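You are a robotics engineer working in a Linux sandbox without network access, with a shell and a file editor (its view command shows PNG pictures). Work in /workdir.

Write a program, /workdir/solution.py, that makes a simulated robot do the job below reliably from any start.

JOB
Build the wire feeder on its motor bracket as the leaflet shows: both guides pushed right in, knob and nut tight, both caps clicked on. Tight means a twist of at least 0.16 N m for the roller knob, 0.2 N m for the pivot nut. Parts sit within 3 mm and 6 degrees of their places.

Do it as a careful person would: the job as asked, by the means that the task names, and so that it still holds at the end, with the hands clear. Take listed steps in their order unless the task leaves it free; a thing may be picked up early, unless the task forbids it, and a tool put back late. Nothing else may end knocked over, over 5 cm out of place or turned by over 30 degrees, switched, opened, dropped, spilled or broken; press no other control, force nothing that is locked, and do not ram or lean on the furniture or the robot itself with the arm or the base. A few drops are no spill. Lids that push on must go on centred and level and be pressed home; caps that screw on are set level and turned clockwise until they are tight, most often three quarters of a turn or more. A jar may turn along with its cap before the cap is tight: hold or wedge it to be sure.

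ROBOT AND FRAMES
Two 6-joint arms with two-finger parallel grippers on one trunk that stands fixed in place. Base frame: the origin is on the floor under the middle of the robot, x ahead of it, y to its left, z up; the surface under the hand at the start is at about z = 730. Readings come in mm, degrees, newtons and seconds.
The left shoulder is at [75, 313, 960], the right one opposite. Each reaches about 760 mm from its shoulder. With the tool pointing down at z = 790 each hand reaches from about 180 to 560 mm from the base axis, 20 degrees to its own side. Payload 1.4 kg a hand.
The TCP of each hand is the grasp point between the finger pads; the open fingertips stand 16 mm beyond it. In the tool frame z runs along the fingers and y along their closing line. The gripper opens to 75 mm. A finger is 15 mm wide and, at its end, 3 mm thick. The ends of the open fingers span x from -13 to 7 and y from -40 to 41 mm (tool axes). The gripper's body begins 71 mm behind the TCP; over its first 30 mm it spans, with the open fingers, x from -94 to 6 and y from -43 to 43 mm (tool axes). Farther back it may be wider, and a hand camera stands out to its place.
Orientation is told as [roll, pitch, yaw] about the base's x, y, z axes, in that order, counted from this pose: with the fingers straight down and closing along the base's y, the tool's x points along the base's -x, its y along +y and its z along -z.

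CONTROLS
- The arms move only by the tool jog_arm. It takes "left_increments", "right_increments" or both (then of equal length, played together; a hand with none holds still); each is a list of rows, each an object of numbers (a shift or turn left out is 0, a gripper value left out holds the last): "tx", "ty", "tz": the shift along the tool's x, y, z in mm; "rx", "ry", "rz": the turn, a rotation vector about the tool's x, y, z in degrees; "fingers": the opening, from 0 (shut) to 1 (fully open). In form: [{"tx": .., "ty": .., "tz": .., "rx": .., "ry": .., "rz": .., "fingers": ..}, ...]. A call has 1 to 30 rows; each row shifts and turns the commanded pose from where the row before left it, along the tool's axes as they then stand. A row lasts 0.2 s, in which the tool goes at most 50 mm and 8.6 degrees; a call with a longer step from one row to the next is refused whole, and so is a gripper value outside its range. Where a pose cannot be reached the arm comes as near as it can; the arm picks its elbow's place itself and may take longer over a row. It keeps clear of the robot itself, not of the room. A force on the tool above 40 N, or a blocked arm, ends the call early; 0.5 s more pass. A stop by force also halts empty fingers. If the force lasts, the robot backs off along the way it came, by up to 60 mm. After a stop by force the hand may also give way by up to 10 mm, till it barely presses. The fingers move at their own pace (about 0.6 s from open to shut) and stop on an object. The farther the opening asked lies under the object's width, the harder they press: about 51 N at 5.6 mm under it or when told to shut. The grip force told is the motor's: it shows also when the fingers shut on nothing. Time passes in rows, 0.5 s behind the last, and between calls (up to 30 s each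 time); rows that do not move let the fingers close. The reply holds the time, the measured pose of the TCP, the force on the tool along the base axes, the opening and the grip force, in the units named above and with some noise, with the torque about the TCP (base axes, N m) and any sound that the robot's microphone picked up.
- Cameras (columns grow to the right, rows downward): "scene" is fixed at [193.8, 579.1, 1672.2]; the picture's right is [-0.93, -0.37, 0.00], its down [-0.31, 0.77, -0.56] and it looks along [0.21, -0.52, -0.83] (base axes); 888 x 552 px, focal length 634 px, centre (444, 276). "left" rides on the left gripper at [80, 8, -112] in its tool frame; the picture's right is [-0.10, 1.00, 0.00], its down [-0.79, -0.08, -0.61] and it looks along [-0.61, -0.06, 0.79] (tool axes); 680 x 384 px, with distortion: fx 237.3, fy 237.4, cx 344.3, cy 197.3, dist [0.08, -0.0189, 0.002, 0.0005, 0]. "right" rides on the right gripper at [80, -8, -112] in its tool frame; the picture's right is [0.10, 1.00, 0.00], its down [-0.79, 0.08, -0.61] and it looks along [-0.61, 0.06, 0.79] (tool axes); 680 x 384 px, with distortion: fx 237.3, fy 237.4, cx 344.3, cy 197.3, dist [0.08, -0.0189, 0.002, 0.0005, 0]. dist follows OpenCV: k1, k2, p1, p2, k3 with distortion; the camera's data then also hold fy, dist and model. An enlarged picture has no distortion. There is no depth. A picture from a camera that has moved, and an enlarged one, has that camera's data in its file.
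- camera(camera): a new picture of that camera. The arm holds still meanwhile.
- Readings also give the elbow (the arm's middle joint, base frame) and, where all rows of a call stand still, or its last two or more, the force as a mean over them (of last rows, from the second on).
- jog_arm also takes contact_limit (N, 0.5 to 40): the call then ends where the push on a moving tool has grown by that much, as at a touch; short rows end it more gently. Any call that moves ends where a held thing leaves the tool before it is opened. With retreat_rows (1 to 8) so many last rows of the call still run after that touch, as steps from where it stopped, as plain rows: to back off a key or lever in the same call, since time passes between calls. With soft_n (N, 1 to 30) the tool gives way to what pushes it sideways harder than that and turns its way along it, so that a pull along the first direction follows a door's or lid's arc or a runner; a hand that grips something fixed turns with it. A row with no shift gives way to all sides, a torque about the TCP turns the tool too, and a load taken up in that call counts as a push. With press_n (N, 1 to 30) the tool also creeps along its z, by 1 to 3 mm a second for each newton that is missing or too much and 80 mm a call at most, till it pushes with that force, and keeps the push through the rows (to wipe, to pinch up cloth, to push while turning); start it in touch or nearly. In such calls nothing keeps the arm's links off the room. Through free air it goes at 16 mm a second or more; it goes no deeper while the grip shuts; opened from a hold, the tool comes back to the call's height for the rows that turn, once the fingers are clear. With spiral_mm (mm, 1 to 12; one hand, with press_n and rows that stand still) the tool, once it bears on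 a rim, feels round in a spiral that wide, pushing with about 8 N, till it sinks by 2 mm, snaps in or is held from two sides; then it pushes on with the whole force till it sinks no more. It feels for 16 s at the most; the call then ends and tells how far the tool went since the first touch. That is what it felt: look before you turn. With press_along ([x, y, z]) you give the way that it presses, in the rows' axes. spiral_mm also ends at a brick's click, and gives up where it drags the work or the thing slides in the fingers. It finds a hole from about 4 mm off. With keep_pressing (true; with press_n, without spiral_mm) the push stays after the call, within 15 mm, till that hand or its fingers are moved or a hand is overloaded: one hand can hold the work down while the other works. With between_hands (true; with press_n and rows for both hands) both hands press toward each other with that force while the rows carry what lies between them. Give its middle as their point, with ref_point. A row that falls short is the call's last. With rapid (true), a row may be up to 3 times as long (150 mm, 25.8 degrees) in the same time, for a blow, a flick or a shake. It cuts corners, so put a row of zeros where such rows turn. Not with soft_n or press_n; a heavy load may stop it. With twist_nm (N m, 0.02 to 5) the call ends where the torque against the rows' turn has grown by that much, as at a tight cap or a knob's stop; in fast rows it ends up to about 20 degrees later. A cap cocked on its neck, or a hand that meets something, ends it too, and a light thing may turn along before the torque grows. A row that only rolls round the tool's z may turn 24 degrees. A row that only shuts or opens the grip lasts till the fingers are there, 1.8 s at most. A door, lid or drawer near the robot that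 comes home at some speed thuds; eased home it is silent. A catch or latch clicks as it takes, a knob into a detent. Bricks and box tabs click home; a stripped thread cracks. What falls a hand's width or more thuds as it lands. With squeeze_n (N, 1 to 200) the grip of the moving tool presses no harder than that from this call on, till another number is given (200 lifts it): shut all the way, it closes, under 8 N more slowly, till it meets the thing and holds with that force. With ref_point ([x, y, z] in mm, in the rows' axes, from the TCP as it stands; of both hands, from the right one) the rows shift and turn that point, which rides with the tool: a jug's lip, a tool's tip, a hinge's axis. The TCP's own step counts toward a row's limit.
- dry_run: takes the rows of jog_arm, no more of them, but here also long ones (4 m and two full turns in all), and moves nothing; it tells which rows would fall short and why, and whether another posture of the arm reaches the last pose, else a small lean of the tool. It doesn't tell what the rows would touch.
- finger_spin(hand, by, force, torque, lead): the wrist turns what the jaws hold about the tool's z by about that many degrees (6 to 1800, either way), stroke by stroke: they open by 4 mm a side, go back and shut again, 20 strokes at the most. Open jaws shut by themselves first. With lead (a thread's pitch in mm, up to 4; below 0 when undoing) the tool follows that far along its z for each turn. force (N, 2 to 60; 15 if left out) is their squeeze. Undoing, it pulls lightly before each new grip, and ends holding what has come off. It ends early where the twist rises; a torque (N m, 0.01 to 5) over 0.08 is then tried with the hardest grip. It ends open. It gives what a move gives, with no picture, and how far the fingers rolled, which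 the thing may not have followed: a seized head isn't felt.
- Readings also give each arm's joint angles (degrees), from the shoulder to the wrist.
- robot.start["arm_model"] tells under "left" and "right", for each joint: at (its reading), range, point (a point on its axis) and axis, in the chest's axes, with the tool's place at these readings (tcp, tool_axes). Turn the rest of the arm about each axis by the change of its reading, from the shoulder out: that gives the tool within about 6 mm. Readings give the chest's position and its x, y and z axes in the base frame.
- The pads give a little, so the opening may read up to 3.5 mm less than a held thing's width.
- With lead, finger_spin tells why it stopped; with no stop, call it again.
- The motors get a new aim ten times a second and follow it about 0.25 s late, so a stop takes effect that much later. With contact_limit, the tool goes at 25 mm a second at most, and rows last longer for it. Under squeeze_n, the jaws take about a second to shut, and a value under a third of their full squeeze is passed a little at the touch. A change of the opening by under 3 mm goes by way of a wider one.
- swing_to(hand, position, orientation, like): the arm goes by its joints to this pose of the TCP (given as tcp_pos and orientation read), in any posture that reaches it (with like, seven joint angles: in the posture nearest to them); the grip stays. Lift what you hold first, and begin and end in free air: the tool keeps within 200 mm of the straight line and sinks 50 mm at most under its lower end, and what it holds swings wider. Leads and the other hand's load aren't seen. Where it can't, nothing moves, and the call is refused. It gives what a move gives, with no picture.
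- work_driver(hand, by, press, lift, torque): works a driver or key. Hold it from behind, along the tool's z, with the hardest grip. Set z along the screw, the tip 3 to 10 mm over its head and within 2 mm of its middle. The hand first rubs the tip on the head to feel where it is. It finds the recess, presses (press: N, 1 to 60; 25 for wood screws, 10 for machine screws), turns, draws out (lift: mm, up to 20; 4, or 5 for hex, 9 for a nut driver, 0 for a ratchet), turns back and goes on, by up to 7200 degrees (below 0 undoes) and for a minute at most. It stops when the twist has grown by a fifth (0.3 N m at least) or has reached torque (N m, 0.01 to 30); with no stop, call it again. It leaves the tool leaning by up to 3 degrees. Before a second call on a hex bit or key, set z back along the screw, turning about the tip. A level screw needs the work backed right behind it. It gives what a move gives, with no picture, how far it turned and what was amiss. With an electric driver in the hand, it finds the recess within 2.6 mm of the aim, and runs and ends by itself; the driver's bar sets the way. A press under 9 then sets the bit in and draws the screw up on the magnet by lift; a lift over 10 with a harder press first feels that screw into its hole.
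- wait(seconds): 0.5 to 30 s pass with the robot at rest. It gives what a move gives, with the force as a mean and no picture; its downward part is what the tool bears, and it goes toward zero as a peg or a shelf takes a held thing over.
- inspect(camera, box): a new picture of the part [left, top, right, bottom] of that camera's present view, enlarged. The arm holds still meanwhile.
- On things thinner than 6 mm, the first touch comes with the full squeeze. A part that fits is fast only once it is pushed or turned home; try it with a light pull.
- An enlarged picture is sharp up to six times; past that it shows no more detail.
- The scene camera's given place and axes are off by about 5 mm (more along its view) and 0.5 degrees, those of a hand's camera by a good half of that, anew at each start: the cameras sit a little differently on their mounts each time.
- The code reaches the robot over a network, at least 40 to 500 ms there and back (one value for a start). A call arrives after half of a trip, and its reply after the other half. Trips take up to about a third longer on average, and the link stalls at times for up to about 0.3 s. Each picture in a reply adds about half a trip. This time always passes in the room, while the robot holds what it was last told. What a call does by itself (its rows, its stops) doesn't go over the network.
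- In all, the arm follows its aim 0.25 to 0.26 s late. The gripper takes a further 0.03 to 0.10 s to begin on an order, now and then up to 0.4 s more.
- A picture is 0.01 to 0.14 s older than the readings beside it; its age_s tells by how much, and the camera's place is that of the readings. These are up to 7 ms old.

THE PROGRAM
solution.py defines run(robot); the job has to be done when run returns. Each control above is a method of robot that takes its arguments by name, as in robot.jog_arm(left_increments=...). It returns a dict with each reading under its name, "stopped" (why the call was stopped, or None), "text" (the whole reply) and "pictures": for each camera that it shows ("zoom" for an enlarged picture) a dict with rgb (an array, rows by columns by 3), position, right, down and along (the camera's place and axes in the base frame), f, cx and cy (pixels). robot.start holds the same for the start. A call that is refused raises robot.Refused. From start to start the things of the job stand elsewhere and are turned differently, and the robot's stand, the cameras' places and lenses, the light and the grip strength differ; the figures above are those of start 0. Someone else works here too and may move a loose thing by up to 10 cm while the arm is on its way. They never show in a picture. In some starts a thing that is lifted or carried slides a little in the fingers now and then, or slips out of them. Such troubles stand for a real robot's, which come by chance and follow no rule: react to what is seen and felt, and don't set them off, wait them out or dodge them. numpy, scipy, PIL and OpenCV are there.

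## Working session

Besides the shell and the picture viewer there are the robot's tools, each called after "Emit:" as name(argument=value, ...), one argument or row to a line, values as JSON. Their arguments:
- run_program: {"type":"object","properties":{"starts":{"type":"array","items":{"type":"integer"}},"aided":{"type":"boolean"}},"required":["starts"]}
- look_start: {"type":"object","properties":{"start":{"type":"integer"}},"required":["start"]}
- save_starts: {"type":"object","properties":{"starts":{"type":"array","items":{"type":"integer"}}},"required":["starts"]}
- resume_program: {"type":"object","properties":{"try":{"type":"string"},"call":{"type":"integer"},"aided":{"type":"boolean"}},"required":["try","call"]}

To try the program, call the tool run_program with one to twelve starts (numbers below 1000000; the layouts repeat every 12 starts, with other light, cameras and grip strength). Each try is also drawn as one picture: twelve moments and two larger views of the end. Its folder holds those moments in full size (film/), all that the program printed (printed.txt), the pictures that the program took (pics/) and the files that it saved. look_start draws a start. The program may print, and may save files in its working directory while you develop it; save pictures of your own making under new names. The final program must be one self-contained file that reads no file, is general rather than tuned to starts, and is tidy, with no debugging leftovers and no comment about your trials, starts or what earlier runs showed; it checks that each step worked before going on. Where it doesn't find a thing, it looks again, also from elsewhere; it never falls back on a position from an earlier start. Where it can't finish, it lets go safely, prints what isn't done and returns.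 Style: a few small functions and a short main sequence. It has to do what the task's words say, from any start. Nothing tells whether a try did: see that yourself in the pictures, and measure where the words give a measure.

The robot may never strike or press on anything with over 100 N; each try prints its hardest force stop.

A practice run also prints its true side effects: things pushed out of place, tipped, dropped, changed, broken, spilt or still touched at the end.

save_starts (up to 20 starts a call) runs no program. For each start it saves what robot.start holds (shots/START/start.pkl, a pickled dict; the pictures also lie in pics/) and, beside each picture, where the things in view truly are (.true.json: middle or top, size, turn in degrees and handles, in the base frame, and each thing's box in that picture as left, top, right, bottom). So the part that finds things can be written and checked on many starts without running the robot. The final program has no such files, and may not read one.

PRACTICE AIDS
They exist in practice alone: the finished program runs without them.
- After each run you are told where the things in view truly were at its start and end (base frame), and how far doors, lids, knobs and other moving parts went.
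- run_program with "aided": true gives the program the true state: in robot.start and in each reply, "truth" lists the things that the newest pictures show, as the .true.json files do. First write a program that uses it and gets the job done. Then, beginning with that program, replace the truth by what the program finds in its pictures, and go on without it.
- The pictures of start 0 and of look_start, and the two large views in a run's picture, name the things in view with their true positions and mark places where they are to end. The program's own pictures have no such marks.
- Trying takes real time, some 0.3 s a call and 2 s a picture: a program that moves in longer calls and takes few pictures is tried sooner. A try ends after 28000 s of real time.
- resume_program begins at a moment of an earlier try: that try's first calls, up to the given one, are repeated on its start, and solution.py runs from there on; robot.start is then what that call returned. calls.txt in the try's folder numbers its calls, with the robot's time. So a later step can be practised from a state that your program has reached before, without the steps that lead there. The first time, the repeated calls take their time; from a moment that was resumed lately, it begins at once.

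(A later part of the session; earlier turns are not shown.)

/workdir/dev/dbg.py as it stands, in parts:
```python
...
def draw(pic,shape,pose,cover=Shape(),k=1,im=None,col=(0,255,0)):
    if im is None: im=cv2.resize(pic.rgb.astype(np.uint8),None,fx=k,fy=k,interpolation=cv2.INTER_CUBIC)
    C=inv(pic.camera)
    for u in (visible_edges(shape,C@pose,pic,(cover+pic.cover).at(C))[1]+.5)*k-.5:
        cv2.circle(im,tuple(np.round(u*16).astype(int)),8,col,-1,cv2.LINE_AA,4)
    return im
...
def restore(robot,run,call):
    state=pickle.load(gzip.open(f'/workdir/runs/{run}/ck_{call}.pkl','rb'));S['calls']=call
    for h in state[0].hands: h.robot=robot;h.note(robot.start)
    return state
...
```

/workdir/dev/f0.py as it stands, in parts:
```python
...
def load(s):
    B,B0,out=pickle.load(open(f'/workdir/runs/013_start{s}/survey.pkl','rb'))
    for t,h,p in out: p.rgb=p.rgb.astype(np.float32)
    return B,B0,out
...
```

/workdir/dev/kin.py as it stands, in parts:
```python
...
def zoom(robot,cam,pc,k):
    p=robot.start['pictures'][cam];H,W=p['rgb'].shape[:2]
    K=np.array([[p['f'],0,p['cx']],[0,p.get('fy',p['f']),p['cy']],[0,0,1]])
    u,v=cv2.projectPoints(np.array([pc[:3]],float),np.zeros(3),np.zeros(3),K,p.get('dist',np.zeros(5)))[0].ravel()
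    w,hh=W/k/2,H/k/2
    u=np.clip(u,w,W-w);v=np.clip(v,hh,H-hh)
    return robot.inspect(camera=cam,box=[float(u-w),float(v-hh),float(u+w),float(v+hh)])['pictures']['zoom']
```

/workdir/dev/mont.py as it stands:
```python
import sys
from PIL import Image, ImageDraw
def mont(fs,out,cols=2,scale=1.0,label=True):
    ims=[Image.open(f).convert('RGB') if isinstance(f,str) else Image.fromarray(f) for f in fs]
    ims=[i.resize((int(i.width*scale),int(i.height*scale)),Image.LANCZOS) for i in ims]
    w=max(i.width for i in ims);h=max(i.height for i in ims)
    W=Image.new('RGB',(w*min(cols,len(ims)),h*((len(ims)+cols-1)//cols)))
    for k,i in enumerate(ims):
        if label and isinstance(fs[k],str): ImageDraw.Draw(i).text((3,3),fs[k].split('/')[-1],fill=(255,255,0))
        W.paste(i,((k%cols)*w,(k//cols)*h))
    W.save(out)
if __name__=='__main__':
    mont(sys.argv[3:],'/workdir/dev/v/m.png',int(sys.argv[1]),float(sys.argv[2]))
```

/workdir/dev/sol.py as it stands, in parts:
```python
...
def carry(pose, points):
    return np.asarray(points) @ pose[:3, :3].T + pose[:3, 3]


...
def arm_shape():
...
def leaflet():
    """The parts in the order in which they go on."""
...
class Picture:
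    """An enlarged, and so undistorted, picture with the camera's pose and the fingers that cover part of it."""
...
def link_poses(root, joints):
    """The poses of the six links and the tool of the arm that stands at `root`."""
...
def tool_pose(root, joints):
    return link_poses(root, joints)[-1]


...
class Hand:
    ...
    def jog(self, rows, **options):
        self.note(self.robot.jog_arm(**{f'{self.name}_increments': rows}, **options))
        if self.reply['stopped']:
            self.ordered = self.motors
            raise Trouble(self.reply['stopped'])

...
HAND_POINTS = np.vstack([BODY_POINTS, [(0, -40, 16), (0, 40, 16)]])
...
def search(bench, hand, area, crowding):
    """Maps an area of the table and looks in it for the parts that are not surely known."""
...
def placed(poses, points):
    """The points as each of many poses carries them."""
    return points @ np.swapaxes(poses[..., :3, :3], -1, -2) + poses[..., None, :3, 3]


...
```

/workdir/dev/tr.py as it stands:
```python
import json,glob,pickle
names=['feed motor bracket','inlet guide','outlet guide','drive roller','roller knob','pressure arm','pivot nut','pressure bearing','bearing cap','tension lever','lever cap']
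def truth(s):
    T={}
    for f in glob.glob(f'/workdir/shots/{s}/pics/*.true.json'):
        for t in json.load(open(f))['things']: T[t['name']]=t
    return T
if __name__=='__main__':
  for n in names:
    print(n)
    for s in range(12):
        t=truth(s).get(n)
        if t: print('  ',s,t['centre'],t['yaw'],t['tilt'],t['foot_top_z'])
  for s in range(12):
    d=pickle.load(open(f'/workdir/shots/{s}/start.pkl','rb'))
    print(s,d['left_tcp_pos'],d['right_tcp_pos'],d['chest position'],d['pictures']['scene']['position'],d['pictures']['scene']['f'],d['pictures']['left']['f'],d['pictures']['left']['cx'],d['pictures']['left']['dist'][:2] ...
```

View /workdir/dev/v/m.png

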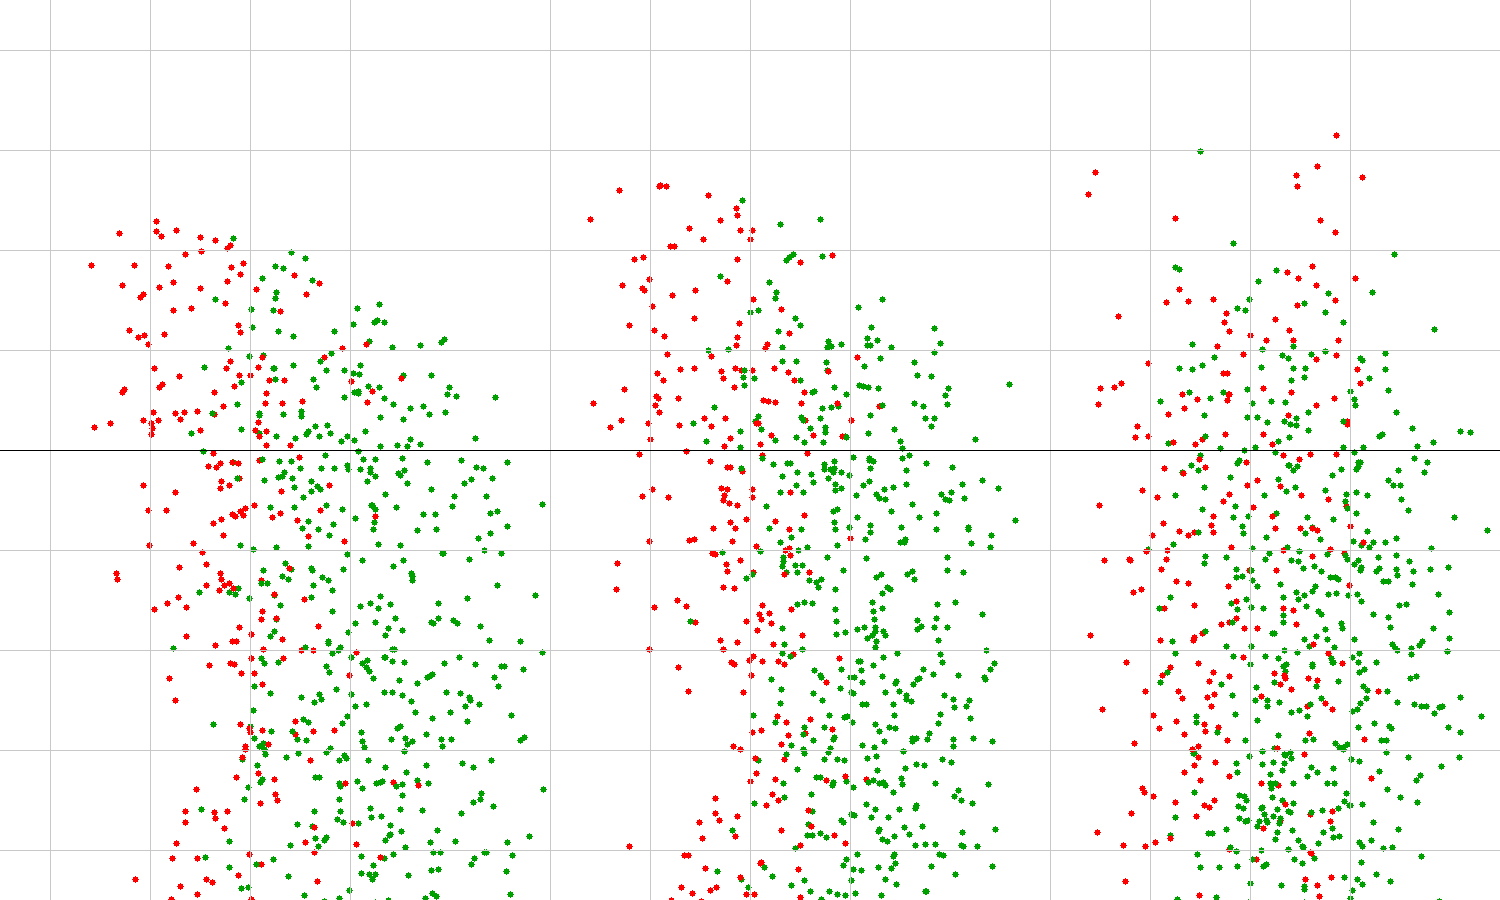

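```bash
cd /workdir/dev; cat > d0.py <<'E'
from dbg import *
import re,collections
n,out=pickle.load(open('../runs/026_start9/dry.pkl','rb'))
root=np.array([60.,-300,960])
bad=np.array(['short' in t for q,p,t in out])
Q=np.array([q for q,p,t in out])
L=np.array([[l[:3,3] for l in link_poses(root,q)]+[carry(p,[88,0,-120])] for q,p,t in out])
G=np.array([carry(p,HAND_POINTS) for q,p,t in out])
for k in np.argsort(-L[:,4,0]):
    if bad[k] and L[k,4,0]>215: print(Q[k].round(),'wr',L[k,4].round(),'tcp',L[k,6].round(),'cam',L[k,7].round(),re.search(r'short by ([^;]*)',out[k][2])[1])
E
python3 d0.py; python3 mont.py 2 0.75 ../start0/pics/000_scene.png ../start0/pics/000_right.png
```

```text
[52. 58. 71. 80. 41. 33.] wr [329.  44. 927.] tcp [195.  20. 822.] cam [263. -78. 910.] 9.0 mm and 3.0 degrees
[ -7.  30. 125.  70.  20.  99.] wr [ 316. -330.  939.] tcp [ 202. -300.  814.] cam [ 256. -430.  863.] 4.0 mm and 2.0 degrees
[ 58.  58.  67.  67.  43. -46.] wr [308.  92. 934.] tcp [166. 122. 842.] cam [178.  77. 984.] 16.0 mm and 2.0 degrees
[ 54.  58.  83.  67.  38. -56.] wr [301.  30. 880.] tcp [152.  47. 796.] cam [179.  56. 942.] 37.0 mm and 7.0 degrees
[ 41.  43. 113.  50.  25.   9.] wr [301. -88. 887.] tcp [ 177. -110.  769.] cam [ 195. -179.  900.] 15.0 mm and 3.0 degrees
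[ -6.  41. 131.  48. -30.  37.] wr [ 296. -327.  867.] tcp [ 173. -421.  791.] cam [ 207. -410.  936.] 25.0 mm and 6.0 degrees
[-22.  39. 130.  42. -14.  54.] wr [ 296. -393.  873.] tcp [ 175. -426.  755.] cam [ 183. -473.  896.] 5.0 mm and 1.0 degrees
[  53.   55.   88.   72.   16. -107.] wr [292.  14. 889.] tcp [179.   6. 760.] cam [200. 115. 859.] 20.0 mm and 6.0 degrees
[ 22.  38. 137.  19.  44.  18.] wr [ 290. -209.  858.] tcp [ 185. -136.  743.] cam [ 162. -256.  828.] 17.0 mm and 4.0 degrees
[ 57.  48.  83.  69.  15. -94.] wr [288.  47. 949.] tcp [189.  54. 808.] cam [174. 128. 937.] 10.0 mm and 2.0 degrees
[-21.  38. 137.  24.  37.   1.] wr [ 284. -386.  861.] tcp [ 240. -263.  749.] cam [ 165. -312.  867.] 11.0 mm and 3.0 degrees
[  5.  13. 151.   2. -12. -10.] wr [ 283. -280.  928.] tcp [ 285. -306.  758.] cam [ 169. -278.  847.] 13.0 mm and 1.0 degrees
[ 66.  70.  49.  37.  41. -19.] wr [282. 194. 918.] tcp [177. 252. 795.] cam [179. 119. 861.] 28.0 mm and 4.0 degrees
[60. 50. 70. 82. 13. -1.] wr [279.  79. 992.] tcp [196.  11. 857.] cam [198. -35. 999.] 10.0 mm and 2.0 degrees
[ 17.  11. 137.  50.  27. -86.] wr [ 276. -233.  970.] tcp [ 200. -137.  850.] cam [ 234. -101.  990.] 7.0 mm and 4.0 degrees
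[ -8.  12. 142.  41. -37. -35.] wr [ 276. -330.  952.] tcp [ 192. -400.  820.] cam [ 155. -281.  902.] 4.0 mm and 1.0 degrees
[ 57.  35. 114.  10.  33. -35.] wr [264.  15. 927.] tcp [176.  84. 796.] cam [134. -23. 890.] 14.0 mm and 2.0 degrees
[-21.  17. 148.  18. -17. -14.] wr [ 261. -377.  917.] tcp [ 200. -395.  757.] cam [ 145. -315.  870.] 18.0 mm and 2.0 degrees
[  9.  18. 156.  -5.  24. -43.] wr [ 260. -269.  903.] tcp [ 243. -175.  760.] cam [ 153. -183.  879.] 9.0 mm and 2.0 degrees
[ 42.  42. 124.  53.  -4.  87.] wr [ 260. -122.  877.] tcp [ 220. -233.  752.] cam [ 328. -242.  853.] 21.0 mm and 13.0 degrees
[-17.  33. 140.  45.  -5. -94.] wr [ 258. -361.  887.] tcp [ 168. -303.  752.] cam [ 267. -230.  836.] 30.0 mm and 11.0 degrees
[ 56.  38. 125. -22.  27. -55.] wr [257.  -4. 891.] tcp [201. 107. 772.] cam [124.   8. 851.] 25.0 mm and 4.0 degrees
[  59.   38.  113.    6.   -7. -103.] wr [256.  30. 914.] tcp [275. 107. 762.] cam [177. 136. 869.] 4.0 mm and 1.0 degrees
[  5.  19. 147.  37.   1.  57.] wr [ 255. -283.  918.] tcp [ 171. -325.  775.] cam [ 180. -400.  903.] 33.0 mm and 7.0 degrees
[61. 57. 82. 74.  5. -7.] wr [255.  57. 894.] tcp [175. -45. 780.] cam [173. -51. 929.] 26.0 mm and 6.0 degrees
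[ 50.  32. 115.  65.  -6.   0.] wr [254. -66. 948.] tcp [ 187. -173.  832.] cam [ 172. -174.  980.] 20.0 mm and 6.0 degrees
[ 31.  29. 143.  21. -29. -19.] wr [ 253. -185.  883.] tcp [ 221. -282.  745.] cam [ 128. -241.  853.] 17.0 mm and 2.0 degrees
[ 61.  44.  99.  38. -13. -68.] wr [252.  47. 916.] tcp [240.  29. 745.] cam [132.  55. 844.] 7.0 mm and 0.0 degrees
[-27.  16. 145.  30. -15. -12.] wr [ 251. -396.  927.] tcp [ 168. -394.  776.] cam [ 134. -322.  902.] 23.0 mm and 3.0 degrees
[-38.  12. 134.  49.   1. -23.] wr [ 251. -447.  977.] tcp [ 197. -380.  828.] cam [ 180. -327.  966.] 9.0 mm and 2.0 degrees
[ 69.  70.  51.  48.  26. -49.] wr [250. 187. 900.] tcp [153. 223. 762.] cam [117. 148. 885.] 32.0 mm and 3.0 degrees
[-32.  20. 141.  36.   6.   6.] wr [ 248. -420.  923.] tcp [ 178. -359.  778.] cam [ 126. -352.  917.] 10.0 mm and 1.0 degrees
[ 63.  45. 103.  11.  18. -42.] wr [245.  69. 901.] tcp [184. 124. 750.] cam [119.  36. 850.] 19.0 mm and 2.0 degrees
[ 28.  15. 148.  24.  17.  24.] wr [ 243. -204.  926.] tcp [ 175. -204.  768.] cam [ 148. -297.  881.] 29.0 mm and 6.0 degrees
[ 38.  10. 138.  46.  -4. -65.] wr [ 241. -160.  975.] tcp [ 178. -172.  815.] cam [ 117. -110.  936.] 14.0 mm and 2.0 degrees
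[  55.   24.  131.   -0.   32. -100.] wr [241. -43. 936.] tcp [171.  75. 832.] cam [135.  41. 973.] 28.0 mm and 6.0 degrees
[ 47.  28. 130.  43.   8.  13.] wr [ 240. -105.  919.] tcp [ 162. -168.  779.] cam [ 164. -222.  918.] 13.0 mm and 3.0 degrees
[ 51.  23. 128.  38.   9.  62.] wr [240. -80. 946.] tcp [ 220. -125.  781.] cam [ 279. -203.  893.] 15.0 mm and 9.0 degrees
[ 48.  17. 146. -17.  36.  64.] wr [240. -99. 935.] tcp [240.  -1. 793.] cam [ 299. -136.  814.] 3.0 mm and 2.0 degrees
[67. 74. 58. 83. 16. 11.] wr [240. 117. 856.] tcp [155.  13. 748.] cam [196. -12. 888.] 10.0 mm and 2.0 degrees
[  5.  21. 156.   8.  42. -23.] wr [ 239. -285.  890.] tcp [ 178. -167.  781.] cam [ 112. -226.  901.] 8.0 mm and 1.0 degrees
[ 65.  43.  95.  35.  -6. -21.] wr [238.  77. 936.] tcp [231.  58. 765.] cam [150.  -9. 870.] 9.0 mm and 1.0 degrees
[  9.  -6. 164.  -7.  38.  -6.] wr [ 236. -273.  956.] tcp [ 247. -164.  823.] cam [ 132. -249.  866.] 19.0 mm and 4.0 degrees
[ 49.  41. 123.  62.   2.  41.] wr [ 235. -100.  887.] tcp [ 158. -223.  794.] cam [ 230. -235.  924.] 4.0 mm and 2.0 degrees
[ -3.   9. 151.  40.  -6. 114.] wr [ 235. -309.  942.] tcp [ 194. -364.  785.] cam [ 267. -436.  892.] 28.0 mm and 12.0 degrees
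[ 26.  20. 146.  39. -29. -85.] wr [ 235. -214.  919.] tcp [ 187. -286.  770.] cam [ 144. -156.  829.] 19.0 mm and 4.0 degrees
[ 45.  24. 139.  23.   6. -62.] wr [ 234. -124.  911.] tcp [ 167. -111.  753.] cam [102. -86. 885.] 16.0 mm and 1.0 degrees
[  69.   55.   71.   52.   18. -110.] wr [231. 141. 944.] tcp [154. 193. 799.] cam [125. 232. 940.] 53.0 mm and 6.0 degrees
[-25.  33. 149.  20.  26. -52.] wr [ 231. -381.  865.] tcp [ 208. -255.  751.] cam [ 212. -246.  899.] 11.0 mm and 5.0 degrees
[  2. -17. 151.  36.   2.  -8.] wr [ 231. -295. 1011.] tcp [ 216. -283.  841.] cam [ 109. -279.  945.] 32.0 mm and 1.0 degrees
[ 28.  -9. 144.  49.  12.  -0.] wr [ 228. -211. 1016.] tcp [ 162. -208.  857.] cam [ 104. -265.  981.] 30.0 mm and 3.0 degrees
[-17.   3. 157.  20. -12. -45.] wr [ 228. -351.  940.] tcp [ 199. -345.  771.] cam [ 164. -245.  875.] 20.0 mm and 4.0 degrees
[ 11.  -7. 166.  -9. -32.  -5.] wr [ 227. -267.  953.] tcp [ 279. -344.  808.] cam [ 142. -300.  847.] 4.0 mm and 1.0 degrees
[ 65.  24. 109.  17.  24.  17.] wr [ 226.   48. 1015.] tcp [195. 111. 858.] cam [208. -31. 901.] 15.0 mm and 4.0 degrees
[-10.  -5. 156.  28. -10.  11.] wr [ 225. -329.  963.] tcp [ 178. -359.  800.] cam [  92. -338.  921.] 38.0 mm and 1.0 degrees
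[  54.   25.  129.   33.  -17. -102.] wr [225. -72. 931.] tcp [223. -88. 759.] cam [145.   5. 845.] 9.0 mm and 2.0 degrees
[67. 44. 98. 28. 41. 79.] wr [225.  82. 924.] tcp [162. 130. 771.] cam [285.  52. 801.] 14.0 mm and 5.0 degrees
[ 33.  -6. 142.  52.   6.  27.] wr [ 224. -195. 1012.] tcp [ 171. -231.  852.] cam [ 149. -308.  978.] 7.0 mm and 2.0 degrees
[-15.  -5. 155.  31. -18. 105.] wr [ 223. -344.  965.] tcp [ 206. -434.  819.] cam [ 221. -484.  959.] 12.0 mm and 4.0 degrees
[ 63.  36. 116.  19.  10. -30.] wr [222.  15. 912.] tcp [171.  27. 748.] cam [108. -48. 860.] 39.0 mm and 5.0 degrees
[ 38.   1. 145.  39.  19.  40.] wr [ 221. -173.  979.] tcp [ 165. -182.  817.] cam [ 177. -291.  917.] 18.0 mm and 6.0 degrees
[ 41.  41. 159. -56.  42. -48.] wr [ 219. -163.  847.] tcp [158. -37. 747.] cam [  83. -142.  821.] 27.0 mm and 4.0 degrees
[ 66.  36. 111.  16.  17.  41.] wr [218.  49. 934.] tcp [206.  77. 765.] cam [251. -46. 836.] 31.0 mm and 11.0 degrees
[ 69.  48.  91.  30. -42. -90.] wr [217. 106. 919.] tcp [302. 103. 769.] cam [164. 151. 798.] 27.0 mm and 6.0 degrees
[-19.  13. 162.  -1. -31.  15.] wr [ 217. -355.  904.] tcp [ 157. -436.  764.] cam [  81. -363.  870.] 39.0 mm and 3.0 degrees
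[69. 36. 89. 40. 28. 33.] wr [ 215.  101. 1015.] tcp [164. 129. 853.] cam [223.   6. 913.] 51.0 mm and 15.0 degrees
```

View /workdir/dev/v/m.png

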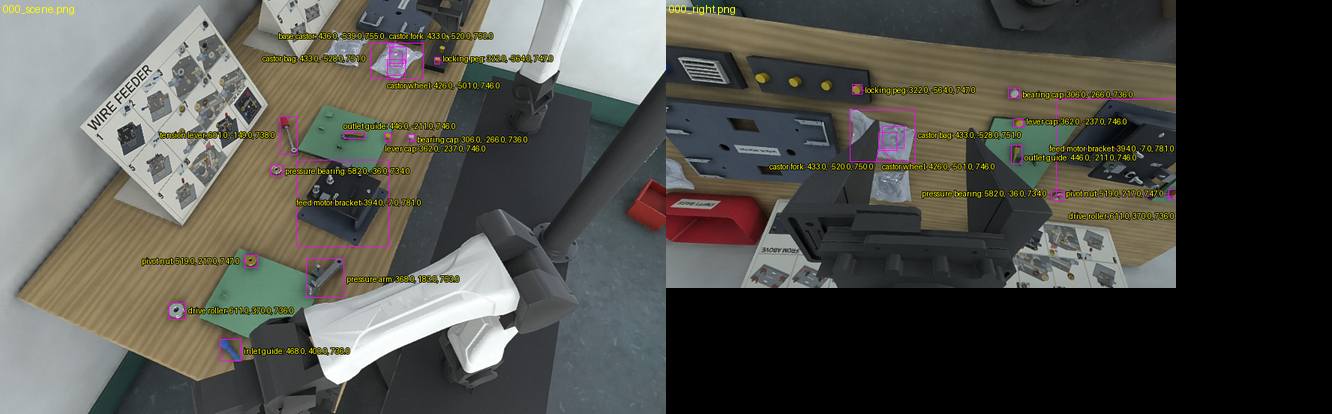

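```bash
cd /workdir/dev; cat > d0.py <<'E'
from dbg import *
import re,collections
from scipy.optimize import minimize
n,out=pickle.load(open('../runs/026_start9/dry.pkl','rb'))
root=np.array([60.,-300,960])
bad=np.array(['short' in t for q,p,t in out])
P=np.array([p for q,p,t in out]);Q=np.array([q for q,p,t in out])
def gap(v,parts=False):
    S=v[3:].reshape(-1,4);pts=np.vstack([S[:,:3],S[:,:3]*[1,-1,1]]);r=np.r_[S[:,3],S[:,3]]
    W=placed(P,pts)
    dz=np.maximum(W[...,2]-v[0],v[1]-W[...,2]);dx=W[...,0]-130
    d=np.hypot(np.maximum(dx,0),np.maximum(dz,0))+np.minimum(np.maximum(dx,dz),0)
    d2=norm(W[...,:2]-root[:2],axis=-1)-v[2]
    if parts: return (np.minimum(d,d2)-r).argmin(1)%len(S)
    return (np.minimum(d,d2)-r).min(1)
best=None
for seed in range(6):
    rng=np.random.default_rng(seed)
    v=np.r_[895,800,70, 0,0,0,30, 80,0,-115,40, -44,50,-90,50, -44,0,-166,50, -30,30,-40,40]+rng.normal(0,8,23)
    for s in (8,4,2):
        f=lambda v:np.logaddexp(0,np.clip(np.where(bad,1,-1)*gap(v)/s,-50,6)).sum()
        v=minimize(f,v,method='L-BFGS-B').x
    g=gap(v);print(f(v),((g<0)!=bad).sum(),v.round(),np.bincount(gap(v,1)[bad]))
    if best is None or f(v)<best[0]: best=f(v),v
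g=gap(best[1])
for k in np.flatnonzero((g<0)!=bad): print(bad[k],g[k].round(),Q[k].round(),P[k,:3,3].round())
E
python3 d0.py
```

```text
46.71679437809637 17 [ 852.  794.   30.   -2.  -46.    2.   37.   90.    7. -129.   32.  -90.   54.  -68.   38.  -54.    2. -205.   37.   -4.   43.  -58.   51.] [49 37 81  1 63]
63.820685880464694 22 [ 852.  779.   31.   -7.    8.    6.   30.   88.   -4. -128.   34.  -93.   57.  -69.   34.  -69.   -2. -226.   18.  -20.   33.  -25.   66.] [  0  40  70   1 120]
62.05120898321556 24 [ 858.  759.   33.   38.    0.   48.  -13.   86.   -2. -134.   34.  -91.   58.  -70.   34.  -66.   -8. -235.   12.  -11.   42.  -16.   51.] [  1  39  85   1 105]
62.85311300782409 26 [ 853.  761.   32.   -5.   -4.   -2.   14.   87.    4. -129.   35.  -89.   57.  -68.   37.  -60.    0. -229.   19.  -15.   37.  -15.   56.] [  0  40  82   1 108]
48.89960231916481 16 [ 851.  794.   27.   -1.  -46.    2.   37.   91.   12. -128.   30.  -98.   51.  -75.   35.  -54.    0. -224.   30.  -20.   25.  -53.   71.] [44 35 53  1 98]
63.21141485107425 26 [ 856.  762.   32.  -12.   39.  -15.   54.   86.    2. -132.   35.  -90.   57.  -69.   35.  -61.   -1. -194.   35.  -27.   40.  -38.   49.] [95 39 77  1 19]
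True 5.0 [ 48.  17. 146. -17.  36.  64.] [240.  -1. 793.]
True 2.0 [ -8.  12. 142.  41. -37. -35.] [ 192. -400.  820.]
False -1.0 [ 57.   9. 139.  -8.  15.  -6.] [214.  26. 835.]
False -2.0 [-44.  41. 120.  55.  41.  89.] [ 254. -381.  762.]
False -0.0 [-46.  -6. 148.  20.  35.  47.] [ 268. -420.  837.]
False -2.0 [ 58. -24. 162.  17. -38. -85.] [ 232. -155.  847.]
True 4.0 [  9.  18. 156.  -5.  24. -43.] [ 243. -175.  760.]
False -0.0 [-59.  26. 125.  54.  31.  42.] [ 206. -425.  817.]
True 13.0 [  59.   38.  113.    6.   -7. -103.] [275. 107. 762.]
True 1.0 [ 61.  17. 131.  22. -15. -26.] [219. -70. 794.]
True 2.0 [ 65.  16. 123.  35.  -0.  75.] [233. -36. 828.]
False -14.0 [ 70.  44.  92.  56. -47. -41.] [271. -11. 818.]
True 4.0 [-21.  38. 137.  24.  37.   1.] [ 240. -263.  749.]
True 0.0 [ 75.  60.  76.   5. -18.  55.] [288. 237. 764.]
True 2.0 [  5.  13. 151.   2. -12. -10.] [ 285. -306.  758.]
False -4.0 [ -45.   -3.  148.   35.   -1. -114.] [ 238. -424.  817.]
False -9.0 [-47.  37. 126.  47.   9. -55.] [ 220. -379.  765.]
```

```bash
cd /workdir/dev; cat > d1.py <<'E'
from dbg import *
n,out=pickle.load(open('../runs/026_start9/dry.pkl','rb'))
root=np.array([60.,-300,960])
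bad=np.array(['short' in t for q,p,t in out])
P=np.array([p for q,p,t in out]);Q=np.array([q for q,p,t in out])
PT=np.array([(x,s*y,z) for x,y,z in ((0,46,4),(88,8,-127),(-90,55,-68),(-54,0,-205),(4,54,-58)) for s in (-1,1)])
def gap(P):
    W=placed(P,PT)
    return norm(np.maximum(np.abs(W[...,::2]-[0,823])-[130,29],0),axis=-1)-37
g=gap(P).min(1)
for m in (-5,0,5,10,15): print(m,(bad&(g>m)).sum(),(~bad&(g<m)).sum())
for l in open('../runs/025_start9/jog.txt'):
    j=json.loads(l)
    if j[0] in (391,392,394,396,420,428): print(j[0],j[5],j[6],gap(tool_pose(root,np.array(j[5]))).round(),gap(tool_pose(root,np.array(j[6]))).round(),tool_pose(root,np.array(j[5]))[:3,3])
E
python3 d1.py; grep offsets ../runs/025_start9/o.txt | tail -1
```

```text
-5 23 6
0 9 16
5 3 30
10 1 47
15 1 68
391 [65.98, 36.551, 95.05, 45.089, 5.725, 56.654] [65.82, 35.611, 94.276, 46.524, 5.663, 56.709] [108.  31. 148. 136.  78.   3. 154. 154. 122.  33.] [110.  33. 153. 141.  83.  12. 163. 163. 125.  36.] [237.07  48.24 810.15]
392 [65.98, 36.551, 95.05, 45.089, 5.725, 56.654] [65.962, 35.591, 94.942, 46.042, 5.77, 56.683] [108.  31. 148. 136.  78.   3. 154. 154. 122.  33.] [108.  31. 151. 139.  80.   9. 160. 160. 123.  34.] [237.07  48.24 810.15]
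394 [65.842, 40.945, 98.006, 35.281, 7.419, 57.283] [65.994, 36.744, 95.54, 44.276, 6.47, 57.25] [111.  38. 137. 124.  73. -19. 122. 122. 122.  32.] [106.  30. 147. 134.  75.   1. 152. 152. 120.  31.] [237.59  58.71 769.2 ]
396 [65.923, 44.533, 99.166, 30.724, 7.61, 56.303] [65.99, 36.645, 95.537, 46.316, 6.535, 57.051] [117.  50. 132. 119.  72. -20. 100. 100. 121.  30.] [103.  26. 146. 134.  73.   1. 152. 152. 118.  29.] [235.36  57.5  741.36]
420 [66.615, 50.814, 91.694, 35.612, 0.374, 26.033] [66.827, 41.504, 87.796, 53.928, -0.911, 26.03] [126.  53.  76.  60. 115.   5.  90.  90. 118.  11.] [105.  13. 105.  93. 111.   6. 150. 150. 114.   9.] [231.41  50.48 727.34]
428 [66.674, 50.994, 91.507, 35.719, -0.544, 25.841] [66.682, 41.532, 88.246, 53.272, -1.278, 26.178] [128.  55.  76.  60. 116.   6.  89.  89. 119.  12.] [106.  15. 105.  93. 112.   6. 148. 148. 115.  10.] [233.39  49.7  727.09]
[31] offsets [ 406.78 -114.13  -90.22    8.84   -1.67    0.13    0.16    0.54   -0.26    3.48   -0.04    0.69   -4.62   -0.62    3.51   -0.      0.06    0.71   -0.67   -1.84   -1.24] [0.65 1.15 0.83 0.77 0.74 0.39]
```

```bash
cd /workdir; awk '/CHECKPOINT pressure arm/{p=1} p' runs/025_start1/o.txt | grep '\] off\|swing\|held\|near\|at grip' | cut -c1-150 | awk '!/held/ || c++<3'
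```

```text
[354] near [-0.04 -3.82  2.97] 0.34
[355] at grip [-3.25 -0.32 -2.02  0.08  0.24 -0.18]
[359] held pressure arm [11.22 -0.58 22.09] [-0.77  0.45 -2.09 -0.16 -0.07 -3.09] 0.37
[363] held pressure arm [11.17 -0.36 22.23] [-0.05 -0.26 -0.07 -0.14 -0.06  0.27] 0.41
[363] off [-0.82 -6.07] 30.07 [-1.29 -0.88  0.66] 0 [2.3, 0.4, 0.8] None
[367] held pressure arm [11.79 -0.13 21.92] [ 0.7  -0.01 -0.21  1.59 -6.18  5.4 ] 0.41
[367] off [ 0.02 -4.72] 23.97 [ 0.91 -6.15  5.41] 0 [1.0, 0.6, -1.8] None
[371] off [-3.32 -2.08] 24.75 [-1.34  6.15 -4.21] 1 [6.8, 0.3, -1.7] None
[375] off [ 0.25 -1.49] 14.07 [ 0.17 -0.34 -0.54] 0 [-6.4, 0.5, -0.9] None
[379] off [ 1.09 -1.03] 12.50 [ 1.46 -5.36  5.84] 0 [-4.0, 0.4, 1.7] None
[383] off [-0.85 -0.92] 9.51 [-0.61  5.79 -4.67] 0 [6.4, 1.0, 0.1] None
[387] off [-1.44 -1.73] 8.03 [ 0.24  1.14 -1.04] 0 [-6.4, -0.6, -0.9] None
[391] off [-1.53 -1.88] 3.15 [0.04 0.29 0.23] 0 [-1.8, -1.2, 0.3] None
[395] off [-1.96 -2.14] 0.83 [-0.24  0.28 -0.02] 0 [-3.0, 0.5, 1.3] None
[399] off [-1.7  -2.17] 0.40 [-0.29  0.26  0.12] 1 [-1.7, 1.6, 1.3] None
[409] near [-0.25  0.74  0.04] 0.82
[410] at grip [ 3.13 -2.07 -1.32  0.25  0.56 -0.24]
[415] swing pressure arm -0.34 0.00 0.34
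[416] off [ 0.97 -4.37] 24.02 [-0.4  -0.56 -0.17] 0 [0.3, -0.8, 2.1] None
[418] swing pressure arm -0.09 -0.34 0.39
[419] off [ 0.66 -1.15] 10.83 [-0.29  0.37  0.06] 0 [1.4, 1.3, 1.2] None
[421] swing pressure arm -0.03 -0.43 0.38
[422] off [ 1.43 -1.28] 10.28 [-0.38 -0.08 -0.15] 1 [2.2, 0.4, 5.2] None
[424] swing pressure arm -0.00 -0.46 0.38
[425] off [ 1.52 -1.14] 10.45 [-0.26 -0.26 -0.13] 2 [2.5, -0.9, 8.8] None
[427] swing pressure arm -0.02 -0.46 0.39
[428] off [-0.21 -0.6 ] 9.71 [ 0.08  0.8  -0.12] 3 [2.0, -0.9, 11.2] None
[430] swing pressure arm -0.08 -0.48 0.36
[431] off [-1.01  0.21] 5.90 [ 0.25  0.46 -0.04] 0 [-1.5, -2.1, 8.1] None
[433] swing pressure arm 0.11 -0.56 0.40
[434] off [-0.71  0.17] 6.12 [0.13 0.34 0.03] 1 [-2.3, -2.5, 3.4] None
[437] swing pressure arm 1.82 -0.44 0.36
[444] swing pressure arm -0.14 1.37 0.37
[451] swing pressure arm 0.65 1.23 0.39
[458] swing pressure arm -0.62 1.88 0.37
[465] swing pressure arm 0.03 1.26 0.39
[472] swing pressure arm 0.11 1.30 0.38
[479] swing pressure arm -0.00 1.41 0.37
[486] swing pressure arm 0.01 1.40 0.37
[493] swing pressure arm -0.08 1.42 0.36
[500] swing pressure arm 0.08 1.34 0.38
[507] swing pressure arm -3.18 1.43 0.21
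[515] swing pressure arm -0.41 1.43 0.10
[552] swing pressure arm -3.01 1.43 0.13
```

```bash
cd /workdir/runs/025_start1; ls fit | grep jpg | tail -62 | tr '\n' ' '; python3 ../../dev/mont.py 2 1 fit/0403.jpg fit/0404.jpg fit/0433.jpg fit/0507.jpg fit/0515.jpg fit/0552.jpg
```

```text
0378.jpg 0379.jpg 0381.jpg 0382.jpg 0383.jpg 0385.jpg 0386.jpg 0387.jpg 0389.jpg 0390.jpg 0391.jpg 0393.jpg 0394.jpg 0395.jpg 0397.jpg 0398.jpg 0399.jpg 0403.jpg 0404.jpg 0407.jpg 0409.jpg 0413.jpg 0415.jpg 0416.jpg 0418.jpg 0419.jpg 0421.jpg 0422.jpg 0424.jpg 0425.jpg 0427.jpg 0428.jpg 0430.jpg 0431.jpg 0433.jpg 0434.jpg 0437.jpg 0438.jpg 0444.jpg 0445.jpg 0451.jpg 0452.jpg 0458.jpg 0459.jpg 0465.jpg 0466.jpg 0472.jpg 0473.jpg 0479.jpg 0480.jpg 0486.jpg 0487.jpg 0493.jpg 0494.jpg 0500.jpg 0501.jpg 0507.jpg 0508.jpg 0515.jpg 0516.jpg 0552.jpg 0553.jpg 
```

View /workdir/dev/v/m.png

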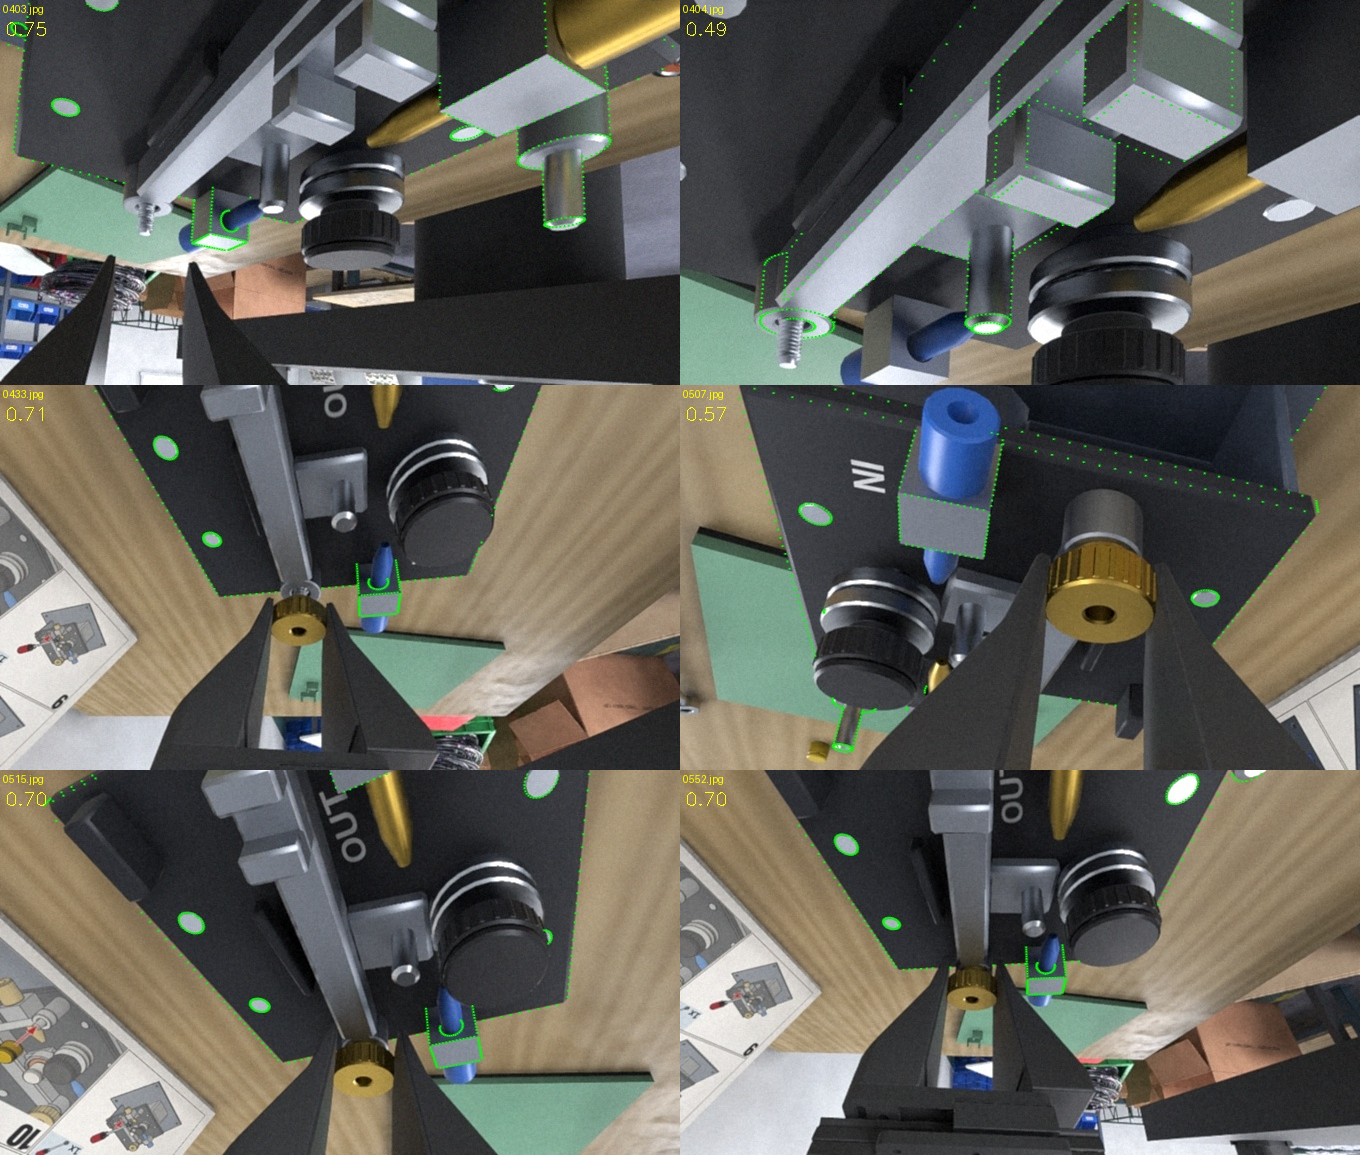

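```bash
cd /workdir/dev; cat dv.py; cat mont.py; ls ../runs/025_start1/pics | wc -l;  ls ../runs/025_start1/pics | tail -3; cat ../runs/025_start1/pics/$(ls ../runs/025_start1/pics | tail -2 | head -1)
```

```text
import os;os.environ["OPENBLAS_NUM_THREADS"]="1"
import pickle,json,glob,time,sys
import numpy as np,cv2
from sol import *
import kin
from mont import mont
def draw(pic,shape,pose,cover=Shape(),k=1,im=None,col=(0,255,0)):
    if im is None: im=cv2.resize(pic.rgb.astype(np.uint8),None,fx=k,fy=k,interpolation=cv2.INTER_CUBIC)
    eye=inv(pose)[:3,3];P,_=shape.outline(eye)
    P=P[~shape.hides(P,eye)&~cover.hides(carry(pose,P),np.zeros(3))]
    for u in (pic.project(carry(pose,P))+.5)*k-.5:
        if abs(u).max()<5000: cv2.circle(im,tuple(np.round(u*16).astype(int)),10,col,-1,cv2.LINE_AA,4)
    return im
def show(ims,cols=2,scale=1): mont(ims,'/workdir/dev/v/m.png',cols,scale)
def refine(make,par,obs,fixed=(),iters=4,reach=1.5,doubt=(5,5,5,5,5,5),hold=0.5,verbose=True):
    """obs: list of [pics,pose,cover]; joint refinement of the parameters and the poses"""
    keys=[k for k in par if k not in fixed]
    for it in range(iters):
        sp=reach*(0.25**(it/max(1,iters-1)))
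        S=make(**par);SS=[make(**{**par,k:par[k]+1e-4}) for k in keys]
        H=np.eye(len(keys))*hold;g=np.zeros(len(keys));res=[];keep=[]
        for o in obs:
            pics,pose,cover=o;eye=inv(pose)[:3,3];P,Tn=S.outline(eye)
            D=[]
            for s in SS:
                Q=s.outline(eye)[0];D.append((Q-P)/1e-4 if Q.shape==P.shape else P*0)
            D=np.array(D);D[:,np.abs(D).max((0,2))>5]=0
            free=~S.hides(P,eye)&~cover.hides(carry(pose,P),np.zeros(3))
            A=np.zeros((6+len(keys),)*2);b=np.zeros(6+len(keys));A[:6,:6]=np.diag(.05/np.square(doubt))
            for pic in pics:
                f=free&pic.shows(pic.project(carry(pose,P)))
                if f.sum()<10: continue
                e=EdgeSearch(pic,P[f],Tn[f],pose,sp*2);gaps,w,J=e.match(pose,sp*.6)
                J=np.c_[J,np.einsum('ni,kni->nk',J[:,:3],D[:,f])]
                A+=(J.T*w)@J;b+=(J.T*w)@gaps;res.append((np.sqrt((w*gaps**2).sum()/w.sum()),np.minimum(2*w,1).mean()))
            Ai=inv(A[:6,:6]);H+=A[6:,6:]-A[6:,:6]@Ai@A[:6,6:];g+=b[6:]-A[6:,:6]@Ai@b[:6];keep.append((o,Ai,A[:6,6:],b[:6]))
        d=np.linalg.solve(H,g)
        for o,Ai,C,b in keep: o[1]=o[1]@from_step(Ai@(b-C@d))
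        for k,v in zip(keys,d): par[k]+=v
    if verbose: print('rms,q',np.mean(res,0),' '.join(f'{k}={v:.2f}' for k,v in par.items()))
    return par
import sys
from PIL import Image, ImageDraw
def mont(fs,out,cols=2,scale=1.0,label=True):
    ims=[Image.open(f).convert('RGB') if isinstance(f,str) else Image.fromarray(f) for f in fs]
    ims=[i.resize((int(i.width*scale),int(i.height*scale)),Image.LANCZOS) for i in ims]
    w=max(i.width for i in ims);h=max(i.height for i in ims)
    W=Image.new('RGB',(w*min(cols,len(ims)),h*((len(ims)+cols-1)//cols)))
    for k,i in enumerate(ims):
        if label and isinstance(fs[k],str): ImageDraw.Draw(i).text((3,3),fs[k].split('/')[-1],fill=(255,255,0))
        W.paste(i,((k%cols)*w,(k//cols)*h))
    W.save(out)
if __name__=='__main__':
    mont(sys.argv[3:],'/workdir/dev/v/m.png',int(sys.argv[1]),float(sys.argv[2]))
512
608_zoom.png
609_zoom.json
609_zoom.png
{"position": [458.4, -210.1, 887.9], "right": [-0.9966, 0.066, -0.0495], "down": [-0.0127, 0.4702, 0.8825], "along": [0.0815, 0.88, -0.4678], "f": 1428.6, "cx": 346.4, "cy": 258.4, "age_s": 0.038}
```

```bash
cd /workdir/dev; cat > ld.py <<'E'
from dbg import *
from mont import mont
sol.log=lambda *a:print(*[f'{x:.2f}' if isinstance(x,(float,np.floating)) else x for x in a])
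def picfile(run,call):
    d=f'/workdir/runs/{run}'
    calls=[int(l.split()[0]) for l in open(d+'/calls.txt') if 'inspect' in l]
    fs=sorted(glob.glob(d+'/pics/*zoom.png'),key=lambda f:int(f.split('/')[-1].split('_')[0]))
    return fs[calls.index(call)-len(calls)]
def load(run,call):
    f=picfile(run,call);j=json.load(open(f[:-3]+'json'));j['rgb']=cv2.imread(f)[...,::-1]
    D=pickle.load(open(f'/workdir/runs/{run}/fit/{call:04d}.pkl','rb'))
    return Picture(j,D['camera'],D['cover']),D
def show(ims,cols=2,scale=1): mont([np.ascontiguousarray(i) for i in ims],'/workdir/dev/v/m.png',cols,scale)
PARTS={p.name:p for p in leaflet()}
E
cat > e0.py <<'E'
from ld import *
ims=[]
for c in (352,354,359,367):
    p,D=load('025_start1',c);ims.append(draw(p,arm_shape(),D['T']))
for c in (401,403):
    p,D=load('025_start9',c);ims.append(draw(p,arm_shape(),D['T']))
show(ims)
E
python3 e0.py
```

```text
(no output)
```

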